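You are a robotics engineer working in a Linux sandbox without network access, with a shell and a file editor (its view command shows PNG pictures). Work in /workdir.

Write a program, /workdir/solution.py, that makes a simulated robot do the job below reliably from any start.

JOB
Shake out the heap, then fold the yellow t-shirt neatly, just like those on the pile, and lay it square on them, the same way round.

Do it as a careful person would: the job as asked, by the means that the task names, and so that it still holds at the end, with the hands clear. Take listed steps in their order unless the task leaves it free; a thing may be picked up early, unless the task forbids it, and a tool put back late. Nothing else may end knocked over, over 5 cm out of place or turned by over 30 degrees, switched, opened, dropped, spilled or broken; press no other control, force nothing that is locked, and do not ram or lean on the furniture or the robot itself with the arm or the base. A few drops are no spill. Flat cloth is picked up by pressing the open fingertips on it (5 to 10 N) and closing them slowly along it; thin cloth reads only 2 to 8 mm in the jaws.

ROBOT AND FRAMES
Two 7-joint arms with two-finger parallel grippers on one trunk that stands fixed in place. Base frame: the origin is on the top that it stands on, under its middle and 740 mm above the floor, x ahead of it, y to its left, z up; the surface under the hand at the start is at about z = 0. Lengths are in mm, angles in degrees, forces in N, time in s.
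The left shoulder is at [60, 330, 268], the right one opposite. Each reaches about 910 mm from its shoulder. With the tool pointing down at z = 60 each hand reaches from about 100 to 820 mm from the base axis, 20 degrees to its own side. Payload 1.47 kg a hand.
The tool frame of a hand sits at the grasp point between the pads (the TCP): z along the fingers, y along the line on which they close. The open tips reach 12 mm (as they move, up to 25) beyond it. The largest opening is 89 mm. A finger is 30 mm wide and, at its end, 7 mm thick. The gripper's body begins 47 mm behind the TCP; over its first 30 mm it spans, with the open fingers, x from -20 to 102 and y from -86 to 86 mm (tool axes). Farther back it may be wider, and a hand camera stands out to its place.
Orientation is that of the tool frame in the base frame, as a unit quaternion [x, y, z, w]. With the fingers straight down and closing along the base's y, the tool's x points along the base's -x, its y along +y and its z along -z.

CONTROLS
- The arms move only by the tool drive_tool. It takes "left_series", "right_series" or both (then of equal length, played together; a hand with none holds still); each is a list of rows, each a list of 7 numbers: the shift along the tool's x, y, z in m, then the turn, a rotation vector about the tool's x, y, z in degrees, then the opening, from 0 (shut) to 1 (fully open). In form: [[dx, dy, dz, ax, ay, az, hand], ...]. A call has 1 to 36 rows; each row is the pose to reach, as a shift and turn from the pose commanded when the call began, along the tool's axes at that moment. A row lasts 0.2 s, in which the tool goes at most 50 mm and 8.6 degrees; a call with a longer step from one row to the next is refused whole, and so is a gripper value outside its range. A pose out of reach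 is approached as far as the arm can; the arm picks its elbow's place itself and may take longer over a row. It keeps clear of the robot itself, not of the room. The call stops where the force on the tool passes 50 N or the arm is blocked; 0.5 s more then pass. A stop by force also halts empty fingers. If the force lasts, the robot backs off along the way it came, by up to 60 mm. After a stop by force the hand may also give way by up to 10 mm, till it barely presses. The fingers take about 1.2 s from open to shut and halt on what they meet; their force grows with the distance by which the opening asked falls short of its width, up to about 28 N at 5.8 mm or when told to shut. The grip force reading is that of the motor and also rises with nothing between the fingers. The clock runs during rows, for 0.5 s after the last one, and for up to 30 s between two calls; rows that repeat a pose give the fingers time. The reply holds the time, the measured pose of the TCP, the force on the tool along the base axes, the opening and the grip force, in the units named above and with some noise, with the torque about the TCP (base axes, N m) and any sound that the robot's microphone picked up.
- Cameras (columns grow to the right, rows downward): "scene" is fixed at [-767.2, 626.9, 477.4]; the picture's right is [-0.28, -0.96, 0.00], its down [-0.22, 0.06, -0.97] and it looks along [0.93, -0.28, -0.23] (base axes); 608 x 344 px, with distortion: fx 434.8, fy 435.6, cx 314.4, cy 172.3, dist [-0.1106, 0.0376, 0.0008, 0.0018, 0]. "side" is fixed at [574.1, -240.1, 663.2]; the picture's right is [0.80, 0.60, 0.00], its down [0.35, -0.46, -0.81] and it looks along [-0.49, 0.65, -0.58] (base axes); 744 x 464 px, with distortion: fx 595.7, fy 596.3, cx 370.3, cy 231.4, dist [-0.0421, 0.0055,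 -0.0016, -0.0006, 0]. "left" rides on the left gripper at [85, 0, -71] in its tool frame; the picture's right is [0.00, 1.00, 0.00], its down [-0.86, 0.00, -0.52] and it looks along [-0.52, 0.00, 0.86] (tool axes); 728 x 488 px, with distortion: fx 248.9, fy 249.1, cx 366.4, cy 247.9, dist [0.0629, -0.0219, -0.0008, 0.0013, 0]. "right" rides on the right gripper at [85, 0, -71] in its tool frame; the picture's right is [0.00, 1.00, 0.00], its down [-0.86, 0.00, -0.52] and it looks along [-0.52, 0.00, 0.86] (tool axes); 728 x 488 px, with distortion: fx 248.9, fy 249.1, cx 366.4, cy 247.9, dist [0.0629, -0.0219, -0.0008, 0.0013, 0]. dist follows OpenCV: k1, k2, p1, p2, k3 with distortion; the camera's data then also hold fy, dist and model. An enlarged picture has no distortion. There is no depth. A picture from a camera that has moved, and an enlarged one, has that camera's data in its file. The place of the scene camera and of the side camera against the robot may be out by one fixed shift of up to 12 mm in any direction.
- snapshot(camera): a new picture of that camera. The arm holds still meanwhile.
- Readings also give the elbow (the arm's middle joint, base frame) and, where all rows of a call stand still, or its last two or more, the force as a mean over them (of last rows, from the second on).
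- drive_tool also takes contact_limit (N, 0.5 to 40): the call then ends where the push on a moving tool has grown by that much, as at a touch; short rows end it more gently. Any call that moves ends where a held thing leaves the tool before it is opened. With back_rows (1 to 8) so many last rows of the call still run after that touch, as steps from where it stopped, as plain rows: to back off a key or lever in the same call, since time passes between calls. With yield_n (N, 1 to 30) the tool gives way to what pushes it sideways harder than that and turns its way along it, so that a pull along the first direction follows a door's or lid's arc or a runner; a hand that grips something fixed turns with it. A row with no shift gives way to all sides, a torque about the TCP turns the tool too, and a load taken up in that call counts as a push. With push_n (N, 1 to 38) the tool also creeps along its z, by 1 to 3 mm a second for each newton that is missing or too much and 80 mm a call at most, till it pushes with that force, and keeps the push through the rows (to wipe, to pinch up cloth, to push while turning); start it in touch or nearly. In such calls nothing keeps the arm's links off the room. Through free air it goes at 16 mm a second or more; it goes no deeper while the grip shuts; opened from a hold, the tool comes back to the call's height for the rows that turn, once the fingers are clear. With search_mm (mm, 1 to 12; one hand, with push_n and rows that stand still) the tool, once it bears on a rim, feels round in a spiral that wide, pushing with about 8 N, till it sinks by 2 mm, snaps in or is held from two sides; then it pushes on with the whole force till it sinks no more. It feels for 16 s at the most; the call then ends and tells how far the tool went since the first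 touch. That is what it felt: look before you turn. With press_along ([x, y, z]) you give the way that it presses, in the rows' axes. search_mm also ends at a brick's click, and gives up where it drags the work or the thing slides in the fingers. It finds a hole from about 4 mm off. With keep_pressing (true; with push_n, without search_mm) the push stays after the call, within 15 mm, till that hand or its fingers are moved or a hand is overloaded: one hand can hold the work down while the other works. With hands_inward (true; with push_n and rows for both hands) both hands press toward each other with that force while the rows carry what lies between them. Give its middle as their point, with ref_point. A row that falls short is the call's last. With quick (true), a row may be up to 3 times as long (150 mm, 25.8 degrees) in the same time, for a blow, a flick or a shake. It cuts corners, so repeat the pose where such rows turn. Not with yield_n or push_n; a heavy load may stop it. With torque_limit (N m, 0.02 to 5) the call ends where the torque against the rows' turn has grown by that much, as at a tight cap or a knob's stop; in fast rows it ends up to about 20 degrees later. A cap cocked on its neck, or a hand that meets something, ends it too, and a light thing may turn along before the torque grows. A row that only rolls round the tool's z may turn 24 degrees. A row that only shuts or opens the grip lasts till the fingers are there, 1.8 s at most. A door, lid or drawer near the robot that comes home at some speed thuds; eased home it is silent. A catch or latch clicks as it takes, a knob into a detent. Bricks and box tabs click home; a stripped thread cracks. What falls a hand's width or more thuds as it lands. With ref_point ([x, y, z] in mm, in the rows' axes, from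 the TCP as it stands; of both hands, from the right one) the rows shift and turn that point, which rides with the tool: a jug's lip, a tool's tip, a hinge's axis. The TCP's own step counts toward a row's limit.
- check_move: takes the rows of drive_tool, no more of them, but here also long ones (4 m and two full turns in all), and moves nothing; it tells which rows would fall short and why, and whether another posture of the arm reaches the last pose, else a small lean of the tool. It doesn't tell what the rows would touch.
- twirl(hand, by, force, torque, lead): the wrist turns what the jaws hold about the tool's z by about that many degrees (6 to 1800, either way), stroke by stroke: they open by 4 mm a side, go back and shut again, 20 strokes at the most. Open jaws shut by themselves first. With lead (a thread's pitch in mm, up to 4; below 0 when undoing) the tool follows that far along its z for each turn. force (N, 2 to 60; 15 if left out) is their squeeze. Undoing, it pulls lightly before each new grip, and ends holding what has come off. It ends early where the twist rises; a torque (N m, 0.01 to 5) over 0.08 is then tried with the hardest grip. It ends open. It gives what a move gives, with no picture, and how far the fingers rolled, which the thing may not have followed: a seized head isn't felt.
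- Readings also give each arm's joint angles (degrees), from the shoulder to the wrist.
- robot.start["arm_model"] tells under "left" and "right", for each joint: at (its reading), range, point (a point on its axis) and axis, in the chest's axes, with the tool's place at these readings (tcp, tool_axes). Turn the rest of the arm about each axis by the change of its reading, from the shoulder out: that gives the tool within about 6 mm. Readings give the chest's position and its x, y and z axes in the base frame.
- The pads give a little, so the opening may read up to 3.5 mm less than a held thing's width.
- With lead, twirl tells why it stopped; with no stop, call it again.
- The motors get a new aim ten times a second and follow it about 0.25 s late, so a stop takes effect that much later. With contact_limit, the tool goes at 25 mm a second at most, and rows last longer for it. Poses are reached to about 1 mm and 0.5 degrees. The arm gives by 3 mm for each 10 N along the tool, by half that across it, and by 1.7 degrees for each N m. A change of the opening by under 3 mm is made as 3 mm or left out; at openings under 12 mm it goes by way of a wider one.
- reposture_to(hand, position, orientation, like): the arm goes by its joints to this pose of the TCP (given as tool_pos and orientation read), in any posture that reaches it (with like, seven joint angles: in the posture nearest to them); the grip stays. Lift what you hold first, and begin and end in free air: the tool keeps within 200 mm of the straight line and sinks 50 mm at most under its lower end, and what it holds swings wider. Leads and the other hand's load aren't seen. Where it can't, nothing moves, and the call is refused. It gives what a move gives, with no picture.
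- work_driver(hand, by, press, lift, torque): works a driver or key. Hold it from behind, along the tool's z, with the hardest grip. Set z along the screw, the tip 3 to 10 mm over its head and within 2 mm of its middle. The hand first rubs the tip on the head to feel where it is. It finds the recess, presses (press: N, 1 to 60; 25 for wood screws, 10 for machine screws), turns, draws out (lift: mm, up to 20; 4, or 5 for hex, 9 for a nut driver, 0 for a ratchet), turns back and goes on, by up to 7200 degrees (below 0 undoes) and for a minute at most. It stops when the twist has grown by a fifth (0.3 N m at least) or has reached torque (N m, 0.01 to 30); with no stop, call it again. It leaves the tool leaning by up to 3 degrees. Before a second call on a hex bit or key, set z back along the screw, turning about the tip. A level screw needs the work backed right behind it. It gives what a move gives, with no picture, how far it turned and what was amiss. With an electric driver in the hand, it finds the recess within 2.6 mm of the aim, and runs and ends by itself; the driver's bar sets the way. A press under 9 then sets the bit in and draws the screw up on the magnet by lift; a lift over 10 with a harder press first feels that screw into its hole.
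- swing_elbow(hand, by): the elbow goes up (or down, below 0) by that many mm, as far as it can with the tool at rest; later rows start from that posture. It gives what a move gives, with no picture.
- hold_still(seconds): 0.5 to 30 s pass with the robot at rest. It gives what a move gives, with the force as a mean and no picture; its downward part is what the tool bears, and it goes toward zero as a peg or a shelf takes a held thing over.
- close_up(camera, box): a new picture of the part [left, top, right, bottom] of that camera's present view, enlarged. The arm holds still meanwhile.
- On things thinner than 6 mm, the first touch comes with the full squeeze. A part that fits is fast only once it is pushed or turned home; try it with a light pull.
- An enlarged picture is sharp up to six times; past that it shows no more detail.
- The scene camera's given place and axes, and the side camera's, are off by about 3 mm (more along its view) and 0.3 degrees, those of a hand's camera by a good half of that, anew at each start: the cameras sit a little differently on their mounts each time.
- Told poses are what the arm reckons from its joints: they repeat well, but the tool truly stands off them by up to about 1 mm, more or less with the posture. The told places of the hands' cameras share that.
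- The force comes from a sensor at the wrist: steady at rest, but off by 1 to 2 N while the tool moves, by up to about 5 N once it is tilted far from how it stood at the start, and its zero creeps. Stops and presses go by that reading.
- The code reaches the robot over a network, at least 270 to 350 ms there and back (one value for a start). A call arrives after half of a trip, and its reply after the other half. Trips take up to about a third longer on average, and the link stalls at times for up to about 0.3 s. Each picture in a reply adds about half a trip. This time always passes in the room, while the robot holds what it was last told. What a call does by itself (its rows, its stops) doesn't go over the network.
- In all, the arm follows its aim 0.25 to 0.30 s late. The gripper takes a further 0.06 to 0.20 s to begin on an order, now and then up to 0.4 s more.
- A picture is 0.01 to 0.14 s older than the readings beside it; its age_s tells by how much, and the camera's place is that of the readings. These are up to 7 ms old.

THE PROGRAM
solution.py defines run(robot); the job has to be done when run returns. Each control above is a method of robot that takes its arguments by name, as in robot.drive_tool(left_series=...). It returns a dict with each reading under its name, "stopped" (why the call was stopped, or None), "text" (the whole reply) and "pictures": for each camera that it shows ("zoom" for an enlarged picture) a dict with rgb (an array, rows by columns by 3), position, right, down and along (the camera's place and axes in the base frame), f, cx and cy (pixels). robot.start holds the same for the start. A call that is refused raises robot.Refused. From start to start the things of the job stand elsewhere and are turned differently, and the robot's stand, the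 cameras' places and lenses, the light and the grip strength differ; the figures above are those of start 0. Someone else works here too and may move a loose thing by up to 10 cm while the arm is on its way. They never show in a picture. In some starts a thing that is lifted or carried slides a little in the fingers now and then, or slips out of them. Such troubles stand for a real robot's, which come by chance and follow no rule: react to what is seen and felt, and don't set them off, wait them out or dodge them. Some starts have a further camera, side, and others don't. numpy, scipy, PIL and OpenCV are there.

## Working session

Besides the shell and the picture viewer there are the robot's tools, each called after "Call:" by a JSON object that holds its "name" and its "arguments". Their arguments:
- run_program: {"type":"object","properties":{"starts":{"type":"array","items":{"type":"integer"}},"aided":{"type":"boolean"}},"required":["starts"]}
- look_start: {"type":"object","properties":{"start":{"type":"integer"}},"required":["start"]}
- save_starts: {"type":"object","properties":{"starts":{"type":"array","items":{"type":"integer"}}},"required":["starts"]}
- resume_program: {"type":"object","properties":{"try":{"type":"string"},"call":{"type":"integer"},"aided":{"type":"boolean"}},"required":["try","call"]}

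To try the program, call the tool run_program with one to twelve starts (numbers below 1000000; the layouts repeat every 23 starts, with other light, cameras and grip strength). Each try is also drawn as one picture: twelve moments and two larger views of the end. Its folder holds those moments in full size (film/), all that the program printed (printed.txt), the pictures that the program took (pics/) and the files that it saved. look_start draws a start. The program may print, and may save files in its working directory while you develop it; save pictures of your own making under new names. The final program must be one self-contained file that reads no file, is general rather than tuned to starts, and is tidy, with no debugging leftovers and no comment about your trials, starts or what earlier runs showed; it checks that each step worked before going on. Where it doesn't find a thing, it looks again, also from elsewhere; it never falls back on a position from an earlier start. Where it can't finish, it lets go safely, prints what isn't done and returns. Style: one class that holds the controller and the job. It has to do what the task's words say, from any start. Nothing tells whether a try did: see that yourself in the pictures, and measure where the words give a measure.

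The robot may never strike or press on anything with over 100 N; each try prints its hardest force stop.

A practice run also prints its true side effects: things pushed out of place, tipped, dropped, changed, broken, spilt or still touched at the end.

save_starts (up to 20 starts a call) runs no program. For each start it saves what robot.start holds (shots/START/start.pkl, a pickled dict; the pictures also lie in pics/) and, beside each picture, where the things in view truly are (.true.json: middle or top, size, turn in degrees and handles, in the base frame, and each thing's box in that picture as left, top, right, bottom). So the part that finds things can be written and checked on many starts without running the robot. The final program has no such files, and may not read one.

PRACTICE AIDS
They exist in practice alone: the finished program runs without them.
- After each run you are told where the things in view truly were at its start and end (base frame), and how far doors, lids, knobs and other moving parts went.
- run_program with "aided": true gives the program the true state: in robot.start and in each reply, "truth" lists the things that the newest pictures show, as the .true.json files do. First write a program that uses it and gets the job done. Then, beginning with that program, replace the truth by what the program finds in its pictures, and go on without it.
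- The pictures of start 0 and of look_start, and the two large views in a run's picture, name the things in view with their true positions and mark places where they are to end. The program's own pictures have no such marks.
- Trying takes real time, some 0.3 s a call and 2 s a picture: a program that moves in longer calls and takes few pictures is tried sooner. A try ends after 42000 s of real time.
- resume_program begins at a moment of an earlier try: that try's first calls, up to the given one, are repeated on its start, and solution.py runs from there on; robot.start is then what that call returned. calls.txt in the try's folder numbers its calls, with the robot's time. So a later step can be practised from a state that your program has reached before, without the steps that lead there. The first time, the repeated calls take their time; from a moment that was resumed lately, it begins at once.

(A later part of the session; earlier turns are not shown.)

```bash
cd /workdir; sed -n 1,420p src/core.py
```

```text
"""Shake out a t-shirt, fold it like those on the pile and lay it on them.

Lengths are in mm, angles in degrees. A frame is (x, y, heading) on the table, with u along
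the heading and v to its left. A box is (frame, half sizes, height). A hand is placed by its
fingertips, by the heading of its camera's side and by its lean: the way and the angle by
which the fingers tip from straight down.
"""
import contextlib
import itertools
from types import SimpleNamespace

import cv2
import numpy as np
from scipy.ndimage import binary_dilation, gaussian_filter1d, map_coordinates
from scipy.signal import find_peaks
from scipy.spatial.transform import Rotation

LEFT, RIGHT = HANDS = "left", "right"
SIDE = {LEFT: 1, RIGHT: -1}
OTHER = {LEFT: RIGHT, RIGHT: LEFT}

# The robot.
SHOULDER = {hand: np.array([60.0, 330.0 * SIDE[hand], 268.0]) for hand in HANDS}
UPPER_ARM, FOREARM, WRIST_OFFSET, WRIST_TO_TIP, TCP_TO_TIP = 298.0, 351.0, 76.0, 270.0, 23.0
FULL_OPENING = 89.0
EMPTY_OPENING = 0.8
PINCH_OPENING = 42.0
FINGER_ROOM = 42.0
PARK = {LEFT: (340, 370, 330), RIGHT: (350, -300, 300)}
# Spheres that cover a hand: x, y, z from the fingertips, radius, and y per mm of opening.
HAND_SPHERES = np.array([
    (0, 5, -18, 16, 0.5), (0, -5, -18, 16, -0.5), (0, 24, -70, 20, 0.5), (0, -24, -70, 20, -0.5),
    (84, 0, -88, 28, 0), (-52, 0, -122, 28, 0), (-52, 0, -150, 28, 0), (0, 0, -100, 40, 0),
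    (0, 0, -145, 42, 0), (0, 0, -190, 50, 0), (0, 0, -235, 55, 0), (0, 0, -280, 55, 0)])
FINGERS, HAND_PARTS = 2, len(HAND_SPHERES)
RADII = np.r_[HAND_SPHERES[:, 3], 60, 55, 55, 70, 115, 115, 60, 60, 65, 65, 65]
ELBOW = HAND_PARTS + 5
ARM_MARGINS = np.where(np.arange(len(RADII)) < HAND_PARTS, 12, 28)
LEANS = np.array([lean for lean in itertools.product(range(-65, 66, 5), repeat=2)
                  if np.hypot(*lean) <= 66], float)

# A t-shirt, roughly; the folds go by what is measured.
SHIRT_LENGTH, HEM_WIDTH, HEM_TO_PRINT = 415.0, 315.0, 290.0
# How far the hem is drawn along while the collar end is lifted for the last fold.
HEM_DRAG = 152.0

# Top views have one pixel to the mm: column and row are x and y from this corner.
MAP_CORNER, MAP_SIZE = np.array([0, -400]), (820, 1250)


def heading(angle):
    return np.array([np.cos(np.radians(angle)), np.sin(np.radians(angle))])


def bearing(vector):
    return float(np.degrees(np.arctan2(vector[1], vector[0])))


def wrap(angle):
    return (angle + 180) % 360 - 180


def length(vectors):
    return np.linalg.norm(vectors, axis=-1)


def to_base(frame, points):
    return frame[:2] + np.asarray(points) @ [heading(frame[2]), heading(frame[2] + 90)]


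def to_frame(frame, points):
    return (np.asarray(points) - frame[:2]) @ np.c_[heading(frame[2]), heading(frame[2] + 90)]


def spot(frame, u, v, z):
    return np.append(to_base(frame, (u, v)), z)


def box_gap(box, points):
    """Distance of 3D points from a box that stands on the table; below zero inside it."""
    frame, half, height = box
    beyond = np.concatenate([np.abs(to_frame(frame, points[..., :2])) - half,
                             points[..., 2:] - height], axis=-1)
    return length(np.maximum(beyond, 0)) + np.minimum(beyond.max(axis=-1), 0)


def tool_rotation(lean, camera):
    tipping = np.asarray(lean, float) @ [[0, -1, 0], [1, 0, 0]]
    upright = Rotation.from_euler("xz", [180, camera], degrees=True)
    return Rotation.from_rotvec(tipping, degrees=True) * upright


class ShirtFolder:
    class Setback(Exception):
        """A step did not come out as it should."""

    def __init__(self, robot):
        self.robot = robot
        self.state = robot.start
        self.opening = {hand: self.width(hand) for hand in HANDS}
        self.aim = {hand: (np.zeros(2), 0.0) for hand in HANDS}
        self.held = set()
        self.table_end = np.array([np.inf, np.inf])
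        self.obstacles = []
        self.pile = self.pile_print = self.site = None
        self.shirt = self.outline = self.shade = self.shirt_print = self.prints = None
        self.last_held, self.missed = [], []
        self.on_pile = False

    # ---------------------------------------------------------------- arm model

    def width(self, hand):
        return self.state[hand + "_gripper_width"]

    def pose(self, hand):
        rotation = Rotation.from_quat(self.state[hand + "_orientation"])
        return self.state[hand + "_tool_pos"] + rotation.apply([0, 0, TCP_TO_TIP]), rotation

    def tip(self, hand):
        return self.pose(hand)[0]

    def lean(self, hand):
        along = self.pose(hand)[1].apply([0, 0, 1])
        return bearing((-along[2], length(along[:2]))) * heading(bearing(along))

    def spheres(self, hand, tip, rotation, opening=None):
        """Centres of the spheres round hand and arm (elbow up), and the wrist's distance."""
        axes = rotation.as_matrix().reshape(-1, 3, 3)
        opening = self.opening[hand] if opening is None else opening
        local = HAND_SPHERES[:, :3] + np.outer(HAND_SPHERES[:, 4] * opening, [0, 1, 0])
        parts = np.reshape(tip, (-1, 1, 3)) + np.einsum("nij,kj->nki", axes, local)
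        along = axes[:, :, 2]
        flange = tip - WRIST_TO_TIP * along - SHOULDER[hand]
        radial = flange * [1, 1, 0] / length(flange[:, :2])[:, None]
        outward = radial - along * (radial * along).sum(axis=1, keepdims=True)
        wrist = flange - WRIST_OFFSET * outward / length(outward)[:, None]
        reach = length(wrist)[:, None]
        upward = (wrist * radial).sum(axis=1, keepdims=True) * [0, 0, 1] - wrist[:, 2:] * radial
        share = np.clip((UPPER_ARM**2 - FOREARM**2 + reach**2) / (2 * reach), -UPPER_ARM, UPPER_ARM)
        elbow = (share * wrist + np.sqrt(UPPER_ARM**2 - share**2) * upward) / reach
        arm = [wrist + part * (elbow - wrist) for part in (0, 0.25, 0.5, 0.75, 1)]
        # The arm picks its elbow's place itself, farthest out when the fingers tip inward.
        inward = -SIDE[hand] * np.cross(radial, along)[:, 2]
        stray = 12 + length(elbow[:, :2]) / 4 + 250 * np.maximum(inward - 0.4, 0)
        arm += [elbow + np.outer(stray, [0, SIDE[hand], 0])]
        arm += [elbow * part for part in (0.67, 0.33, 0)]
        arm += [np.broadcast_to([0, 0, drop], elbow.shape) for drop in (-100, -200)]
        return np.concatenate([parts, SHOULDER[hand] + np.stack(arm, axis=1)], axis=1), reach[:, 0]

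    def room_gaps(self, centres):
        """How far each sphere is from the walls, the table and the things on it."""
        gaps = (self.table_end + (4, 0) - centres[..., :2]).min(axis=-1)
        gaps[:, FINGERS:] = np.minimum(gaps[:, FINGERS:], centres[:, FINGERS:, 2])
        for box in self.obstacles:
            gaps = np.minimum(gaps, box_gap(box, centres) - 5)
        if self.pile is not None:
            gaps[:, FINGERS:] = np.minimum(gaps, box_gap(self.pile, centres))[:, FINGERS:]
        gaps[:, :FINGERS] += 6
        return gaps - RADII

    def lack(self, hand, tips, rotations, other, opening=None, spare=0):
        """By how much poses miss their reach and their distance from the room and the robot."""
        centres, reach = self.spheres(hand, tips, rotations, opening)
        own = length(centres[:, FINGERS:HAND_PARTS, None] - centres[:, None, -4:])
        own = (own - RADII[-4:]).min(axis=2) - RADII[FINGERS:HAND_PARTS]
        gaps = self.room_gaps(centres) - spare
        lack = np.maximum(8 - gaps, 0).sum(axis=1) + 3 * np.maximum(4 - gaps[:, :HAND_PARTS], 0).max(axis=1)
        lack += np.maximum(spare + 10 - own, 0).sum(axis=1) / 2
        lack += 2 * np.maximum(reach - 628, 0) + np.maximum(185 - reach, 0)
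        if other is not None:
            other = self.spheres(OTHER[hand], *other, opening)[0][0]
            apart = length(centres[:, :-4, None] - other) - RADII - RADII[:-4, None] - spare
            lack += (np.maximum(ARM_MARGINS, ARM_MARGINS[:-4, None]) - apart).max(axis=(1, 2)).clip(0)
        return lack

    def choose_lean(self, hand, goal, other=None, level=False):
        """The lean nearest to the goal's that is in reach and clear of all, and its cost."""
        tip, wish, camera = goal
        leans = wish + LEANS
        lack = self.lack(hand, tip, tool_rotation(leans, camera), other, PINCH_OPENING if level else None)
        cost = length(LEANS) + 3 * lack + 5 * np.maximum(length(leans) - 70, 0)
        if level:
            cost += 2 * np.abs(LEANS @ heading(camera + 90))
        best = cost.argmin()
        return leans[best], cost[best]

    def plan(self, goals, level=False):
        """Poses for goals {hand: (tip, wished lean, camera)} that suit each other."""
        poses = {hand: self.pose(hand) for hand in HANDS if hand not in goals}
        for hand in list(goals) if len(goals) == 1 else (LEFT, RIGHT, LEFT):
            lean, _ = self.choose_lean(hand, goals[hand], poses.get(OTHER[hand]), level)
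            poses[hand] = goals[hand][0], tool_rotation(lean, goals[hand][2])
        return {hand: poses[hand] for hand in goals}

    @staticmethod
    def posture(hand, tip, rotation):
        """Joint angles that reach a pose with the elbow up and the arm in one plane."""
        along = rotation.apply([0, 0, 1])
        flange = tip - WRIST_TO_TIP * along - SHOULDER[hand]
        way = bearing(flange)
        pitch = bearing((-along[2], along[:2] @ heading(way)))
        wrist = (length(flange[:2]), flange[2]) - WRIST_OFFSET * heading(pitch)
        bend = (wrist @ wrist - UPPER_ARM**2 - FOREARM**2) / (2 * UPPER_ARM * FOREARM)
        bend = np.degrees(np.arccos(np.clip(bend, -1, 1)))
        shoulder = bearing(wrist[::-1]) - bearing((UPPER_ARM, 0) + FOREARM * heading(bend)) - 10
        elbow = bend + 23
        roll = bearing((tool_rotation(pitch * heading(way), way).inv() * rotation).apply([1, 0, 0]))
        side = SIDE[hand]
        angles = -side * way, shoulder, 0, elbow, 0, 180 - pitch - shoulder - elbow, -side * roll
        return [float(angle) for angle in angles]

    # ---------------------------------------------------------------- moving

    def call(self, control, **arguments):
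        try:
            reply = getattr(self.robot, control)(**arguments)
        except self.robot.Refused as refusal:
            raise self.Setback(f"{control} was refused: {refusal}") from None
        if "left_tool_pos" in reply:
            self.state = reply
        for hand in sorted(self.held):
            if self.width(hand) < EMPTY_OPENING:
                raise self.Setback(f"the cloth slipped from the {hand} hand")
        return reply

    def glide(self, stops, pace=45.0, **options):
        """Go straight through stops {hand: (tip, rotation, opening)}; True if a touch ended it."""
        poses = {hand: self.pose(hand) for hand in stops[0]}
        rows = []
        for stop in stops:
            turns = {hand: (poses[hand][1].inv() * stop[hand][1]).as_rotvec() for hand in stop}
            count = max(max(length(stop[hand][0] - poses[hand][0]) / pace,
                            np.degrees(length(turns[hand])) / 8) for hand in stop)
            for part in np.linspace(0, 1, max(int(np.ceil(count)), 1) + 1)[1:]:
                rows.append({hand: (tip + part * (stop[hand][0] - tip),
                                    rotation * Rotation.from_rotvec(part * turns[hand]),
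                                    stop[hand][2]) for hand, (tip, rotation) in poses.items()})
            poses = {hand: stop[hand][:2] for hand in stop}
        self.guard(rows)
        for first in range(0, len(rows), 36):
            part = rows[first:first + 36]
            series = {hand + "_series": self.series(hand, part) for hand in poses}
            self.opening.update({hand: part[-1][hand][2] for hand in poses})
            stopped = self.call("drive_tool", **series, **options)["stopped"]
            if stopped and "contact_limit" in options:
                return True
            if stopped:
                raise self.Setback(stopped)
            for hand in poses:
                if "push_n" not in options and length(self.tip(hand) - part[-1][hand][0]) > 15:
                    raise self.Setback(f"the {hand} hand fell short")
        return False

    def series(self, hand, rows):
        start = np.array(self.state[hand + "_tool_pos"])
        back = self.pose(hand)[1].inv()
        return [[*(back.apply(tip - rotation.apply([0, 0, TCP_TO_TIP]) - start) / 1000).tolist(),
                 *(back * rotation).as_rotvec(degrees=True).tolist(),
                 float(np.clip(opening / FULL_OPENING, 0, 1))]
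                for tip, rotation, opening in (row[hand] for row in rows)]

    def guard(self, rows):
        """Refuse rows that would take a hand into the other, a wall, the table or a thing on it."""
        parts = {}
        for hand in HANDS:
            tips, rotations = zip(self.pose(hand), *(row[hand][:2] for row in rows if hand in row))
            centres, _ = self.spheres(hand, np.array(tips), Rotation.concatenate(rotations))
            gaps = self.room_gaps(centres)
            gaps = np.minimum(gaps[:, :HAND_PARTS].min(axis=1), gaps[:, ELBOW] + 30)
            if gaps.min() < min(gaps[0] - 2, -1):
                raise self.Setback(f"no room for the {hand} arm")
            parts[hand] = centres[:, :HAND_PARTS]
        gaps = length(parts[LEFT][:, :, None] - parts[RIGHT][:, None]) - RADII[:HAND_PARTS]
        gaps = (gaps.min(axis=2) - RADII[:HAND_PARTS]).min(axis=1)
        if gaps.min() < min(gaps[0] - 2, -5):
            raise self.Setback("the hands would meet")

    def goal(self, hand, tip, lean=(0, 0), camera=None):
        camera = self.aim[hand][1] if camera is None else camera
        return np.array(tip, float), np.array(lean, float), float(camera)

    def move(self, *stops, pace=45.0, **options):
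        """Go through stops {hand: (tip[, lean[, camera]])}, leaning the hands as they need."""
        last = {hand: (self.tip(hand), self.lean(hand), self.aim[hand][1]) for hand in stops[0]}
        poses = []
        for stop in stops:
            goals = {hand: self.goal(hand, *stop[hand]) for hand in stop}
            count = max(length(np.atleast_1d(b - a)) / step for hand in stop
                        for a, b, step in zip(last[hand], goals[hand], (110, 12, 45)))
            for part in np.linspace(0, 1, max(int(np.ceil(count)), 1) + 1)[1:]:
                between = {hand: [a + part * (b - a) for a, b in zip(last[hand], goals[hand])]
                           for hand in stop}
                poses.append({hand: (*pose, self.opening[hand])
                              for hand, pose in self.plan(between).items()})
            self.aim.update({hand: goal[1:] for hand, goal in goals.items()})
            last = goals
        return self.glide(poses, pace, **options)

    def nudge(self, *shifts, opening=None, pace=45.0, **options):
        """Go through shifts {hand: vector} from where the hands are, without turning them."""
        stops = [{hand: (self.tip(hand) + vector, self.pose(hand)[1],
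                         self.opening[hand] if opening is None else opening)
                  for hand, vector in shift.items()} for shift in shifts]
        return self.glide(stops, pace, **options)

    def travel(self, goals):
        """Take empty hands through free air to goals, which also straightens their arms."""
        for hand, (tip, rotation) in self.plan(goals).items():
            now, turned = self.pose(hand)
            if length(tip - now) < 3 and (turned.inv() * rotation).magnitude() < 0.03:
                continue
            self.call("reposture_to", hand=hand, orientation=rotation.as_quat().tolist(),
                      position=(tip - rotation.apply([0, 0, TCP_TO_TIP])).tolist(),
                      like=self.posture(hand, tip, rotation))
            self.aim[hand] = goals[hand][1:]
            if length(self.tip(hand) - tip) > 15:
                raise self.Setback(f"the {hand} hand fell short")

    def park(self, hand):
        self.travel({hand: self.goal(hand, PARK[hand], camera=0)})

    @staticmethod
    def out_front(hand, point, height):
        """A place at that height, as far ahead of the point as keeps the elbow from swinging wide."""
        x, y = point[:2] - SHOULDER[hand][:2]
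        return np.append(SHOULDER[hand][:2] + (max(x, np.sqrt(max(280**2 - y**2, 0))), y), height)

    def free_air(self, points, height):
        """Places near points {hand: point} where the hands can turn as they like."""
        shift = np.minimum(self.table_end - (190, 160) - np.max([*points.values()], axis=0)[:2], 0)
        return {hand: self.out_front(hand, point[:2] + shift, height) for hand, point in points.items()}

    def back_off(self, hand):
        """Shift a hand a little toward where it has the most room."""
        tip, rotation = self.pose(hand)
        shifts = np.array(list(itertools.product((0, 50, -50), (0, 50, -50), (50, 0))))
        lack = self.lack(hand, tip + shifts, Rotation.concatenate([rotation] * len(shifts)),
                         self.pose(OTHER[hand]), spare=40)
        self.nudge({hand: shifts[lack.argmin()]}, contact_limit=15)

    # ---------------------------------------------------------------- handling cloth

    def beside_things(self, point):
        """The point, moved if need be so that open fingers fit beside what stands on the table."""
        for frame, half, height in self.obstacles + [self.pile]:
            place = to_frame(frame, point[:2])
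            away = place - np.clip(place, -half, half)
            if height > point[2] + 20 and 0 < length(away) < FINGER_ROOM:
                point = spot(frame, *(place + away * (FINGER_ROOM / length(away) - 1)), point[2])
        return point

    def choose_grips(self, wishes):
        """Goals for wishes {hand: (point, camera headings[, lean])} that leave the hands at ease."""
        grips, other = {}, None
        for hand in sorted(wishes, reverse=True):
            point, cameras, lean = (*wishes[hand], (0, 0))[:3]
            outward = bearing(point[:2] - SHOULDER[hand][:2])
            goals = [self.goal(hand, self.beside_things(point), lean, camera) for camera in cameras
                     if abs(camera - outward) < 160]
            if not goals:
                raise self.Setback(f"the {hand} hand cannot turn that far")
            leans, costs = zip(*(self.choose_lean(hand, goal, other, level=True) for goal in goals))
            best = np.argmin([cost + abs(goal[2] - cameras[0]) / 8 for cost, goal in zip(costs, goals)])
            grips[hand], other = goals[best], (point, tool_rotation(leans[best], goals[best][2]))
        return {hand: grips[hand] for hand in wishes}

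    def resting(self, goals, opening):
        """A stop at goals for which the lowest corner of the open fingertips is at their height."""
        self.opening.update({hand: opening for hand in goals})
        return {hand: (tip + (0, 0, np.abs(rotation.as_matrix()[2, :2]) @ (12, opening / 2 + 5)),
                       rotation, opening)
                for hand, (tip, rotation) in self.plan(goals, level=True).items()}

    @staticmethod
    def raised(stop, height):
        return {hand: (tip + (0, 0, height), *rest) for hand, (tip, *rest) in stop.items()}

    def approach(self, goals, opening):
        """Bring empty hands to a place above their goals."""
        starts = self.free_air({hand: goal[0] for hand, goal in goals.items()}, 190)
        self.travel({hand: (starts[hand], *goal[1:]) for hand, goal in goals.items()})
        self.opening.update({hand: opening for hand in goals})
        self.move({hand: (goal[0] + (0, 0, 95), *goal[1:]) for hand, goal in goals.items()})

    def pinch(self, grips, opening=40.0, slide=None, heaped=False):
        """Press the open fingertips on the cloth at grips {hand: goal} and close them on it."""
        hands = [hand for hand in HANDS if hand in grips]
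        self.missed += [grips[hand][0][:2] for hand in hands]
        self.approach({hand: grips[hand] for hand in hands}, opening)
        for _ in range(3):
            stop = self.raised(self.resting({hand: grips[hand] for hand in hands}, opening), 7)
            if self.glide([stop], pace=30, contact_limit=6) and not heaped:
                if any(self.tip(hand)[2] > stop[hand][0][2] + 18 for hand in hands):
                    raise self.Setback("a hand met something on its way down")
            shut = [{}, {}]
            for hand in hands:
                closing = heading(grips[hand][2] + 90)
                shift = closing * (closing @ slide[hand] if slide else 0)
                shut[0][hand] = *self.pose(hand), opening
                shut[1][hand] = self.tip(hand) + np.append(shift, 0), self.pose(hand)[1], 0
            self.glide(shut, push_n=8)
            self.held.update(hand for hand in hands if self.width(hand) >= EMPTY_OPENING)
            hands = [hand for hand in hands if hand not in self.held]
            if not hands:
                self.missed.clear()
                return
            opening += 10
            self.nudge({hand: (0, 0, 20) for hand in hands})
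            self.nudge({hand: (0, 0, 0) for hand in hands}, opening=opening)
        raise self.Setback("the fingers closed on nothing")

    def pat(self, frame, points, height=0.0):
        """Press lumps flat with the left fingertips at points (u, v), as deep as felt at the first."""
        goals = [{LEFT: self.goal(LEFT, spot(frame, u, v, height), camera=frame[2])} for u, v in points]
        self.approach(goals[0], 30)
        stops = [self.resting(goal, 30) for goal in goals]
        self.glide([self.raised(stops[0], 30)])
        self.glide(stops[:1], contact_limit=7)
        self.nudge({LEFT: (0, 0, 0)}, {LEFT: (0, 0, 0)}, push_n=7)
        floor = self.tip(LEFT)[2] - stops[0][LEFT][0][2]
```

```bash
cd /workdir; sed -n 420,850p src/core.py
```

```text
        floor = self.tip(LEFT)[2] - stops[0][LEFT][0][2]
        self.note("floor", z=floor)
        self.glide([self.raised(stop, floor + up) for stop in stops for up in (36, 0, 0, 36, 36)][3:])
        self.rise([LEFT])

    def release(self, ways=None, opening=22.0):
        """Let the cloth go, slip the fingers off it along ways {hand: 2D} and rise."""
        hands = sorted(self.held)
        self.held.clear()
        ways = {hand: np.append(ways[hand] if ways else (0, 0), 0) for hand in hands}
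        self.nudge({hand: (0, 0, 0) for hand in hands}, opening=opening)
        self.move(*({hand: (self.tip(hand) + off * ways[hand] + (0, 0, up), self.aim[hand][0])
                     for hand in hands} for off, up in ((18, 14), (22, 45))), pace=20)
        self.rise(hands)

    def lifted(self, height):
        return {hand: (self.out_front(hand, self.tip(hand), max(self.tip(hand)[2], height)),)
                for hand in sorted(self.held)}

    def rise(self, hands):
        """Take empty hands up and away from the walls, the right one first."""
        self.move({hand: (self.out_front(hand, self.tip(hand), min(self.tip(hand)[2] + 70, 500)),
                          self.lean(hand) / 2) for hand in hands})
        for hand in sorted(hands, reverse=True):
            self.opening[hand] = FULL_OPENING
            self.move({hand: (self.free_air({hand: self.tip(hand)}, max(self.tip(hand)[2], 190))[hand],)})
            if hand == RIGHT:
                self.park(RIGHT)

    def shake(self):
        beats = [{hand: (0, 0, z) for hand in sorted(self.held)} for z in (-70, -70, 0, 0) * 2]
        self.nudge(*beats, pace=140, quick=True)

    def stretch(self, most):
        """Draw the hands apart until the cloth is taut or spans the most; return its span."""
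        across = self.tip(LEFT) - self.tip(RIGHT)
        span = length(across)
        if span > most - 8:
            return span
        shift = {hand: SIDE[hand] * across / span * (most - span) / 2 for hand in HANDS}
        taut = self.nudge(shift, pace=3, contact_limit=2.5)
        return length(self.tip(LEFT) - self.tip(RIGHT)) - 10 * taut

    def set_down(self):
        """Draw what is still held out over the site and take both hands away."""
        self.held = {hand for hand in self.held if self.width(hand) >= EMPTY_OPENING}
        carrier = min(self.held, default=None)
        idle = [hand for hand in HANDS if hand != carrier]
        self.held -= set(idle)
        self.nudge({hand: (0, 0, 0) for hand in idle}, opening=30)
        if carrier == RIGHT:
            self.move(self.lifted(150), {RIGHT: (spot(self.site, 60, -180, 480), (0, 0), self.site[2])})
        self.rise(idle)
        if carrier:
            self.park(idle[0])
            aside = -70 * (carrier == RIGHT)
            self.move(self.lifted(150), {carrier: (spot(self.site, 10, aside - 110, 500), (0, 0), self.site[2])})
            self.move({carrier: (spot(self.site, 90, aside - 50, 380),)},
                      {carrier: (spot(self.site, 370, aside + 10, 20),)})
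            self.last_held = [(self.tip(carrier)[:2], 0.4)]
            self.release({carrier: heading(self.site[2])})

    def recover(self, setback):
        """Lay the shirt down and free the hands, backing off from whatever is in their way."""
        print(f"Setback: {setback}.")
        for hand in (RIGHT, LEFT) * 4:
            try:
                return self.set_down()
            except self.Setback as further:
                print(f"Setback: {further}.")
            with contextlib.suppress(self.Setback):
                self.back_off(hand)
        raise self.Setback("the hands could not be freed")

    # ---------------------------------------------------------------- seeing

    def photograph(self, x, y, box=(126, 4, 606, 330)):
        """A picture taken by the left hand from above (x, y)."""
        self.park(RIGHT)
        self.travel({LEFT: self.goal(LEFT, (x - 62, y, 380), (12, 0), 0)})
        if self.width(LEFT) < FULL_OPENING - 5:
            self.nudge({LEFT: (0, 0, 0)}, opening=FULL_OPENING)
        return self.balance(self.call("close_up", camera=LEFT, box=list(box))["pictures"]["zoom"])

    @staticmethod
    def balance(picture):
        rgb = cv2.GaussianBlur(picture["rgb"].astype(np.float32), (0, 0), 0.8) + 1
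        plain = rgb[rgb[..., 2] > 0.7 * rgb[..., 1]]
        picture["balanced"] = rgb / np.median(plain, axis=0)
        return picture

    @staticmethod
    def top_view(picture, height):
        """Colours (the table's being 1) on the level plane at that height; 0 where unseen."""
        lens = [[picture["f"], 0, picture["cx"]], [0, picture["f"], picture["cy"]], [0, 0, 1]]
        axes = np.array([picture["right"], picture["down"], picture["along"]])
        plane = np.c_[np.eye(3)[:, :2], np.append(MAP_CORNER, height) - picture["position"]]
        return cv2.warpPerspective(picture["balanced"], lens @ axes @ plane, MAP_SIZE,
                                   flags=cv2.INTER_LINEAR | cv2.WARP_INVERSE_MAP)

    @staticmethod
    def blobs(mask, least, neck=3):
        """Outlines of the patches of at least that area, parted at narrow necks; largest first."""
        kernel = cv2.getStructuringElement(cv2.MORPH_ELLIPSE, (neck, neck))
        mask = cv2.morphologyEx(mask.astype(np.uint8), cv2.MORPH_OPEN, kernel)
        contours, _ = cv2.findContours(mask, cv2.RETR_EXTERNAL, cv2.CHAIN_APPROX_NONE)
        return [contour[:, 0] + MAP_CORNER.astype(np.int32)
                for contour in sorted(contours, key=cv2.contourArea, reverse=True)
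                if cv2.contourArea(contour) >= least]

    @staticmethod
    def trace(outline):
        """An outline smoothed, anticlockwise and in steps of 1 mm."""
        points = gaussian_filter1d(outline[::-1].astype(float), 1.5, axis=0, mode="wrap")
        way = np.cumsum(length(points - np.roll(points, 1, axis=0)))
        return np.column_stack([np.interp(np.arange(way[-1]), way, values, period=way[-1])
                                for values in points.T])

    @staticmethod
    def sample(image, points):
        return map_coordinates(image, np.moveaxis(points - MAP_CORNER, -1, 0)[::-1], order=1)

    @staticmethod
    def paint(*outlines):
        mask = np.zeros(MAP_SIZE[::-1], np.uint8)
        for outline in outlines:
            cv2.fillPoly(mask, [np.round(outline - MAP_CORNER).astype(np.int32)], 1)
        return mask > 0

    @staticmethod
    def pixels(mask):
        return np.argwhere(mask)[:, ::-1] + MAP_CORNER

    def cloth_mask(self, view):
        red, green, blue = np.moveaxis(view, -1, 0)
        yellow = (blue < 0.52 * green) & (red < 1.75 * green) & (green > 0.08)
        return self.paint(*self.blobs(yellow, 300))

    def find_prints(self, view):
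        """Frames of the house prints in a view, each heading from walls to roof."""
        red, green, _ = np.moveaxis(view, -1, 0)
        cloth = self.cloth_mask(view)
        roofs, walls = ([self.pixels(self.paint(cv2.convexHull(blob)[:, 0])).mean(axis=0)
                         for blob in self.blobs(cloth & ink, 500)]
                        for ink in (red < green, red > 1.56 * green))
        return [np.append((roof + wall) / 2, bearing(roof - wall))
                for roof in roofs for wall in walls if length(roof - wall) < 60]

    def print_near(self, picture, height, point, radius):
        near = [mark for mark in self.find_prints(self.top_view(picture, height))
                if length(mark[:2] - point[:2]) < radius]
        return min(near, key=lambda mark: length(mark[:2] - point[:2]), default=None)

    @staticmethod
    def edge(points, stations, side):
        """The second coordinate of an outline's edge on one side, at values of the first."""
        return side * np.array([(side * points[np.abs(points[:, 0] - station) < 1.5, 1])
                                .max(initial=-1e3) for station in stations])

    @staticmethod
    def rectangle(outline, way):
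        """Frame and half sizes of the tightest rectangle, heading as near as it can that way."""
        angle = cv2.minAreaRect(outline.astype(np.float32))[2]
        frame = np.array([0, 0, way + (angle - way + 45) % 90 - 45])
        points = to_frame(frame, outline)
        low, high = points.min(axis=0), points.max(axis=0)
        return np.append(to_base(frame, (low + high) / 2), frame[2]), (high - low) / 2

    def find_table_end(self, view):
        """The far and the left end of the table, from the dark gap before each wall."""
        hidden = binary_dilation(self.cloth_mask(view) | (view[..., 1] == 0), iterations=7)
        grey = view.mean(axis=2) * ~hidden
        x0, y0 = -MAP_CORNER
        ends = []
        for lines, nearest in ((grey[y0 + 150:y0 + 480, x0 + 600:].T, 600),
                               (grey[y0 + 460:, x0 + 350:x0 + 650], 460)):
            seen = np.flatnonzero((lines > 0).mean(axis=1) > 0.2)
            profile = np.array([np.median(line[line > 0]) for line in lines[seen]])
            troughs, shape = find_peaks(-profile, prominence=0.1, width=1, rel_height=0.2)
            if not len(troughs):
                raise self.Setback("the table's edges were not found")
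            ends.append(nearest + seen[round((shape["left_ips"][0] + shape["right_ips"][0]) / 2)])
        return np.array(ends, float)

    def find_obstacles(self, view):
        """Boxes round the dark things, taken as tall, and the coloured ones, taken as flat."""
        red, green, blue = np.moveaxis(view, -1, 0)
        x, y = self.table_end - 15
        table = self.paint(np.array([(230, -400), (x, -400), (x, y), (230, y)]))
        table &= (green > 0) & ~self.cloth_mask(view)
        dark = self.blobs(table & (view.mean(axis=2) < 0.57), 2500, neck=7)
        shadow = (4, 11)
        boxes = [self.rectangle(blob, 0) for blob in dark]
        tall = [(frame, half - shadow, 78) for frame, half in boxes if half.min() > 42]
        labels = [(frame - (28, 0, 0), np.maximum(half - (0, 22), 1), height)
                  for frame, half, height in tall]
        flat = [(*self.rectangle(blob, 0), 8)
                for blob in self.blobs(table & (blue < 0.7 * red), 8000, neck=21)]
        return tall + labels + flat

    def find_pile(self):
        """Look from place to place for the neat rectangle of cloth with a print on it."""
        far, left = self.table_end
        for x, y in ((380, left - 330), (480, left - 250), (380, left - 550), (480, left - 450)):
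            picture = self.photograph(x, y)
            view = self.top_view(picture, 40)
            for blob in self.blobs(self.cloth_mask(view), 20000, neck=41):
                for mark in self.find_prints(view):
                    frame, half = self.rectangle(blob, mark[2])
                    neat = cv2.contourArea(blob) > 0.82 * 4 * half.prod() and half.max() < 160
                    if neat and length(to_frame(frame, mark[:2])) < 60:
                        return frame
        raise self.Setback("the pile was not found")

    def photograph_pile(self, frame):
        return self.photograph(max(frame[0] + 60, 300), min(frame[1] - 20, self.table_end[1] - 170))

    def measure_pile(self):
        """Height from the parallax of the print between two views, outline from above."""
        frame = self.find_pile()
        pictures = self.photograph(max(frame[0] + 60, 340), frame[1] - 250), self.photograph_pile(frame)
        marks = [self.print_near(picture, 40, frame, 130) for picture in pictures]
        if any(mark is None for mark in marks):
            raise self.Setback("the print on the pile was not found")
        slopes = [(mark[:2] - picture["position"][:2]) / (40 - picture["position"][2])
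                  for mark, picture in zip(marks, pictures)]
        closing, miss = slopes[0] - slopes[1], marks[1][:2] - marks[0][:2]
        height = 40 + closing @ miss / (closing @ closing)
        mark = self.print_near(pictures[1], height, frame, 130)
        if mark is None or not 5 < height < 150 or length(miss - (height - 40) * closing) > 6:
            raise self.Setback("the two views of the pile disagree")
        blob = min(self.blobs(self.cloth_mask(self.top_view(pictures[1], height)), 20000, neck=15),
                   key=lambda blob: length(blob.mean(axis=0) - mark[:2]))
        frame, half = self.rectangle(blob, mark[2])
        if half.max() > 160:
            raise self.Setback("the pile's outline is not clear")
        self.pile, self.pile_print = (frame, half, height), mark

    def follow_pile(self, picture, least):
        """Move the pile's box with its print if that has moved by more than the least."""
        frame, half, height = self.pile
        mark = self.print_near(picture, height, self.pile_print, 125)
        if mark is None or length(mark[:2] - self.pile_print[:2]) < least:
            return
        centre = to_base(mark, to_frame(self.pile_print, frame[:2]))
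        frame = np.append(centre, frame[2] + wrap(mark[2] - self.pile_print[2]))
        self.pile, self.pile_print = (frame, half, height), mark
        self.site = self.choose_site()

    def choose_site(self):
        """The frame, from collar to hem, in which the spread shirt has the most room."""
        half = HEM_WIDTH / 2
        body = [(u, side * (half - (SHIRT_LENGTH - u) / 20))
                for u in np.linspace(40, SHIRT_LENGTH, 14) for side in np.linspace(-1, 1, 7)]
        sleeves = [(u, side * 195) for u in (70, 110, 150) for side in (-1, 1)]
        marks = body + sleeves + [(-15, 134), (75, 150)]
        origins = np.array(list(itertools.product(range(180, 271, 10), range(-50, 351, 5))))
        best = -np.inf, None
        for angle in range(-10, 36, 2):
            points = origins[:, None] + to_base(np.array([0, 0, angle]), marks)
            cloth, hanger, sleeve = points[:, :-2], points[:, -2], points[:, -1]
            low = np.concatenate([cloth, np.zeros_like(cloth[..., :1])], axis=-1)
            gaps = np.min([box_gap((frame, half, 1e3), low) + 20 * (height < 20)
                           for frame, half, height in self.obstacles + [self.pile]], axis=0)
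            gaps = np.minimum(gaps, (self.table_end - (35, 60) - cloth).min(axis=-1))
            gap = gaps.min(axis=1)
            score = np.minimum(gap, 10) + np.minimum(gap, 30) / 4 - abs(angle - 9) / 2
            score -= np.maximum(140 - length(hanger - SHOULDER[LEFT][:2]), 0) / 2
            score -= np.maximum(length(sleeve - SHOULDER[RIGHT][:2]) - 700, 0) / 8
            score -= np.abs(origins[:, 0] - 220) / 20
            if score.max() > best[0]:
                best = score.max(), np.append(origins[score.argmax()], angle)
        return best[1].astype(float)

    def survey(self):
        """Find the walls, what stands on the table, the pile and a site to work on."""
        self.park(RIGHT)
        tip, rotation = self.pose(LEFT)
        if tip[1] > 300 and rotation.apply([1, 0, 0])[0] < 0:
            self.glide([{LEFT: (np.array([400.0, 260, 370]), tool_rotation((0, 0), 135), FULL_OPENING)}])
        for x, y in ((520, 250), (550, 320), (480, 180)):
            try:
                view = self.top_view(self.photograph(x, y, box=(40, 0, 690, 290)), 0)
                self.table_end = self.find_table_end(view)
                self.obstacles = self.find_obstacles(view)
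                self.measure_pile()
                self.site = self.choose_site()
                return
            except self.Setback as setback:
                failure = setback
        raise failure

    def find_shirt(self, picture, height):
        """Take the largest patch of cloth beside the pile as the shirt; False if there is none."""
        frame, half, top = self.pile
        corners = to_base(frame, (half + 6) * [(1, 1), (1, -1), (-1, -1), (-1, 1)])
        eye = np.array(picture["position"])
        hidden = np.concatenate([eye[:2] + (corners - eye[:2]) * (eye[2] - height) / (eye[2] - z)
                                 for z in (0, top)])
        view = self.top_view(picture, height)
        cloth = self.cloth_mask(view) & ~self.paint(cv2.convexHull(hidden.astype(np.float32))[:, 0])
        patches = self.blobs(cloth, 9000, neck=5)
        if patches:
            self.outline, self.shirt = self.trace(patches[0]), self.paint(patches[0])
            red, green, _ = np.moveaxis(view, -1, 0)
            self.shade = np.log(red + green + 0.01)
            self.shirt_print = (self.shirt & (red < 0.95 * green)).sum() > 300
            self.prints = self.find_prints(view * self.shirt[..., None])
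        return bool(patches)

    def look(self, height=4.0):
        """Update the shirt's mask, outline and print from above the site."""
        x, y = self.table_end[0] - 235, to_base(self.site, (260, 0))[1]
        for place in ((x, y), (x - 100, y), (x, y - 200), (x, self.table_end[1] - 170)):
            picture = self.photograph(*place)
            self.follow_pile(picture, least=12)
            if self.find_shirt(picture, height):
                middle = (self.outline[:, 1].min() + self.outline[:, 1].max()) / 2
                if abs(middle - place[1]) > 85:
                    picture = self.photograph(place[0], min(middle, self.table_end[1] - 170))
                    self.find_shirt(picture, height)
                return picture
        raise self.Setback("the shirt was not found")

    def find_stitching(self):
        """For each point of the outline, how dark a thin line runs a hem's depth inside it."""
        along = np.roll(self.outline, -10, axis=0) - np.roll(self.outline, 10, axis=0)
        along /= length(along)[:, None]
        axes = np.stack([along, along[:, ::-1] * (-1, 1)], axis=1)
        steps, depths = np.meshgrid(np.arange(-12, 13, 2), np.arange(7, 25))
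        darkness = []
        for slant in np.linspace(-0.16, 0.16, 5):
            patch = np.einsum("dsi,nij->ndsj", np.dstack([steps, depths + slant * steps]), axes)
            shade = self.sample(self.shade, self.outline[:, None, None] + patch)
            outer, line, inner = shade[:, :-8], shade[:, 4:-4], shade[:, 8:]
            darkness.append(np.quantile((outer + inner) / 2 - line, 0.25, axis=2)
                            - np.abs((outer - inner).mean(axis=2)) / 2)
        return np.max(darkness, axis=(0, 2))

    def find_corners(self, stitching):
        """The outline's tips, each with its chance of being a bare corner of hem or sleeve."""
        count = len(self.outline)
        ahead, behind = (np.roll(self.outline, step, axis=0) - self.outline for step in (-22, 22))
        turn = np.degrees(np.angle(-(ahead @ (1, 1j)) / (behind @ (1, 1j))))
        peaks = find_peaks(np.tile(turn, 3), height=42, distance=25)[0] - count
        detail = cv2.GaussianBlur(self.shade, (0, 0), 1) - cv2.GaussianBlur(self.shade, (0, 0), 2.5)
        corners = []
        for index in peaks[(peaks >= 0) & (peaks < count)]:
            point = self.outline[index]
            edges = [(index + way * np.arange(6, 36)) % count for way in (1, -1)]
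            hemmed, plain = sorted(edges, key=lambda edge: -stitching[edge[10:20]].max())
            ways = np.array([self.outline[edge[-1]] - point for edge in (hemmed, plain)])
            ways /= length(ways)[:, None]
            bent = sum(np.sqrt(np.linalg.eigvalsh(np.cov(self.outline[edge].T))[0] + 1e-9)
                       for edge in edges)
            field = np.array(list(itertools.product(range(8, 44, 2), range(20, 48, 2))))
            rough = self.sample(detail, point + field @ ways).std()
            chance = (np.interp(stitching[hemmed[10:20]].max(), (0.02, 0.07, 0.17, 0.25), (0, 1, 1, 0.3))
                      * np.interp(np.degrees(np.arccos(ways[0] @ ways[1])), (45, 78, 108, 150), (0, 1, 1, 0))
                      * np.interp(bent, (0.8, 3), (1, 0.2)) * np.interp(rough, (0.015, 0.04), (1, 0.3)))
            grip = np.append(point + 24 * heading(bearing(ways.sum(axis=0))), 0)
            corners.append(SimpleNamespace(index=index, point=point, grip=grip, chance=chance, held=False))
        corners = [corner for corner in corners
                   if all(length(corner.grip[:2] - point) > 12 for point in self.missed)]
        for point, chance in self.last_held:
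            near = [corner for corner in corners if length(corner.grip[:2] - point) < 60]
            for corner in near:
                corner.held = True
            if near:
                corner = max(near, key=lambda corner: corner.chance + turn[corner.index] / 180)
                corner.chance = max(corner.chance, chance)
        return corners

    def hem_odds(self, stitching, first, second):
        """Log odds that the outline from one corner on to another is the hem; whether it is face up."""
        count = len(self.outline)
        run = (first.index + np.arange((second.index - first.index) % count)) % count
        span = length(second.point - first.point)
        if not 215 < span < 350 or len(run) > 1.3 * span:
            return -np.inf, False
        frame = np.append((first.point + second.point) / 2, bearing(second.point - first.point) + 90)
        points = to_frame(frame, self.outline)
        odds = (8 * (stitching[run] > 0.04).mean() - np.abs(points[run, 0]).max() / 6.5
                - abs(span - HEM_WIDTH) / 45 - 3)
        for corner, way in ((first, -1), (second, 1)):
            u, v = points[(corner.index + way * np.arange(10, 200)) % count].T
            odds += 3 * (np.abs(span / 2 + way * v - u / 20) < 8 + u / 5).mean()
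        face_up = False
        for mark in self.prints:
            along = heading(mark[2] - frame[2])[0]
            in_place = length(to_frame(frame, mark[:2]) - (HEM_TO_PRINT, 0)) < 60
            odds += 2.5 * (along > 0.9 and in_place) - 3 * (abs(along) < 0.7)
            face_up = along > 0.7
        return odds, face_up

    def measure_flat(self):
        """Frame (collar to hem), length and flaw of the shirt as spread on the site; 1 is a fault."""
        points = to_frame(self.site, self.outline)
        stations = points[:, 0].max() - np.arange(40, 191, 10)
        sides = np.array([self.edge(points, stations, side) for side in (1, -1)])
        axis = np.polyfit(stations, sides.mean(axis=0), 1)
        hull = cv2.convexHull(points.astype(np.float32))[:, 0]
        collar = min(zip(hull, np.roll(hull, 1, axis=0)),
                     key=lambda ends: length(np.mean(ends, axis=0) - (points[:, 0].min(), axis[1]))
                     - min(length(ends[0] - ends[1]), 100))
        neck = np.mean(collar, axis=0)
        waist = np.array([stations[4], np.polyval(axis, stations[4])])
        frame = np.append(to_base(self.site, neck), self.site[2] + bearing(waist - neck))
        points = to_frame(frame, self.outline)
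        size = np.median(self.edge(points[:, ::-1], range(-120, 121, 20), 1))
        shoulders = np.array([self.edge(points[:, ::-1], side * np.arange(60, 116, 5), -1)
                              for side in (1, -1)])
        sleeves = points[points[:, 0] < 200, 1]
        flaws = dict(
            size=abs(size - SHIRT_LENGTH) / 25,
            hem=abs(HEM_WIDTH - 5 - (sides[0] - sides[1])[:3].mean()) / 25,
            sides=max(np.abs(side - np.polyval(np.polyfit(stations, side, 1), stations)).max()
                      for side in sides) / 11,
            neck=abs(neck[1] - np.polyval(axis, neck[0])) / 28,
            collar=abs(length(collar[0] - collar[1]) - 102) / 35,
            skew=np.abs(shoulders[0] - shoulders[1]).mean() / 15,
            slope=(shoulders.max() - 25) / 22,
            sleeves=(178 - min(sleeves.max(initial=0), -sleeves.min(initial=0))) / 28)
        detail = cv2.GaussianBlur(self.shade, (0, 0), 2) - cv2.GaussianBlur(self.shade, (0, 0), 7)
        back = to_base(frame, list(itertools.product(range(70, 360, 3), range(-85, 86, 3))))
        self.note("flat", frame=frame, length=size, crease=100 * np.quantile(np.abs(self.sample(detail, back)), 0.985), **flaws)
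        return frame, size, max(flaws.values())

    def note(self, what, **values):
        pass
```

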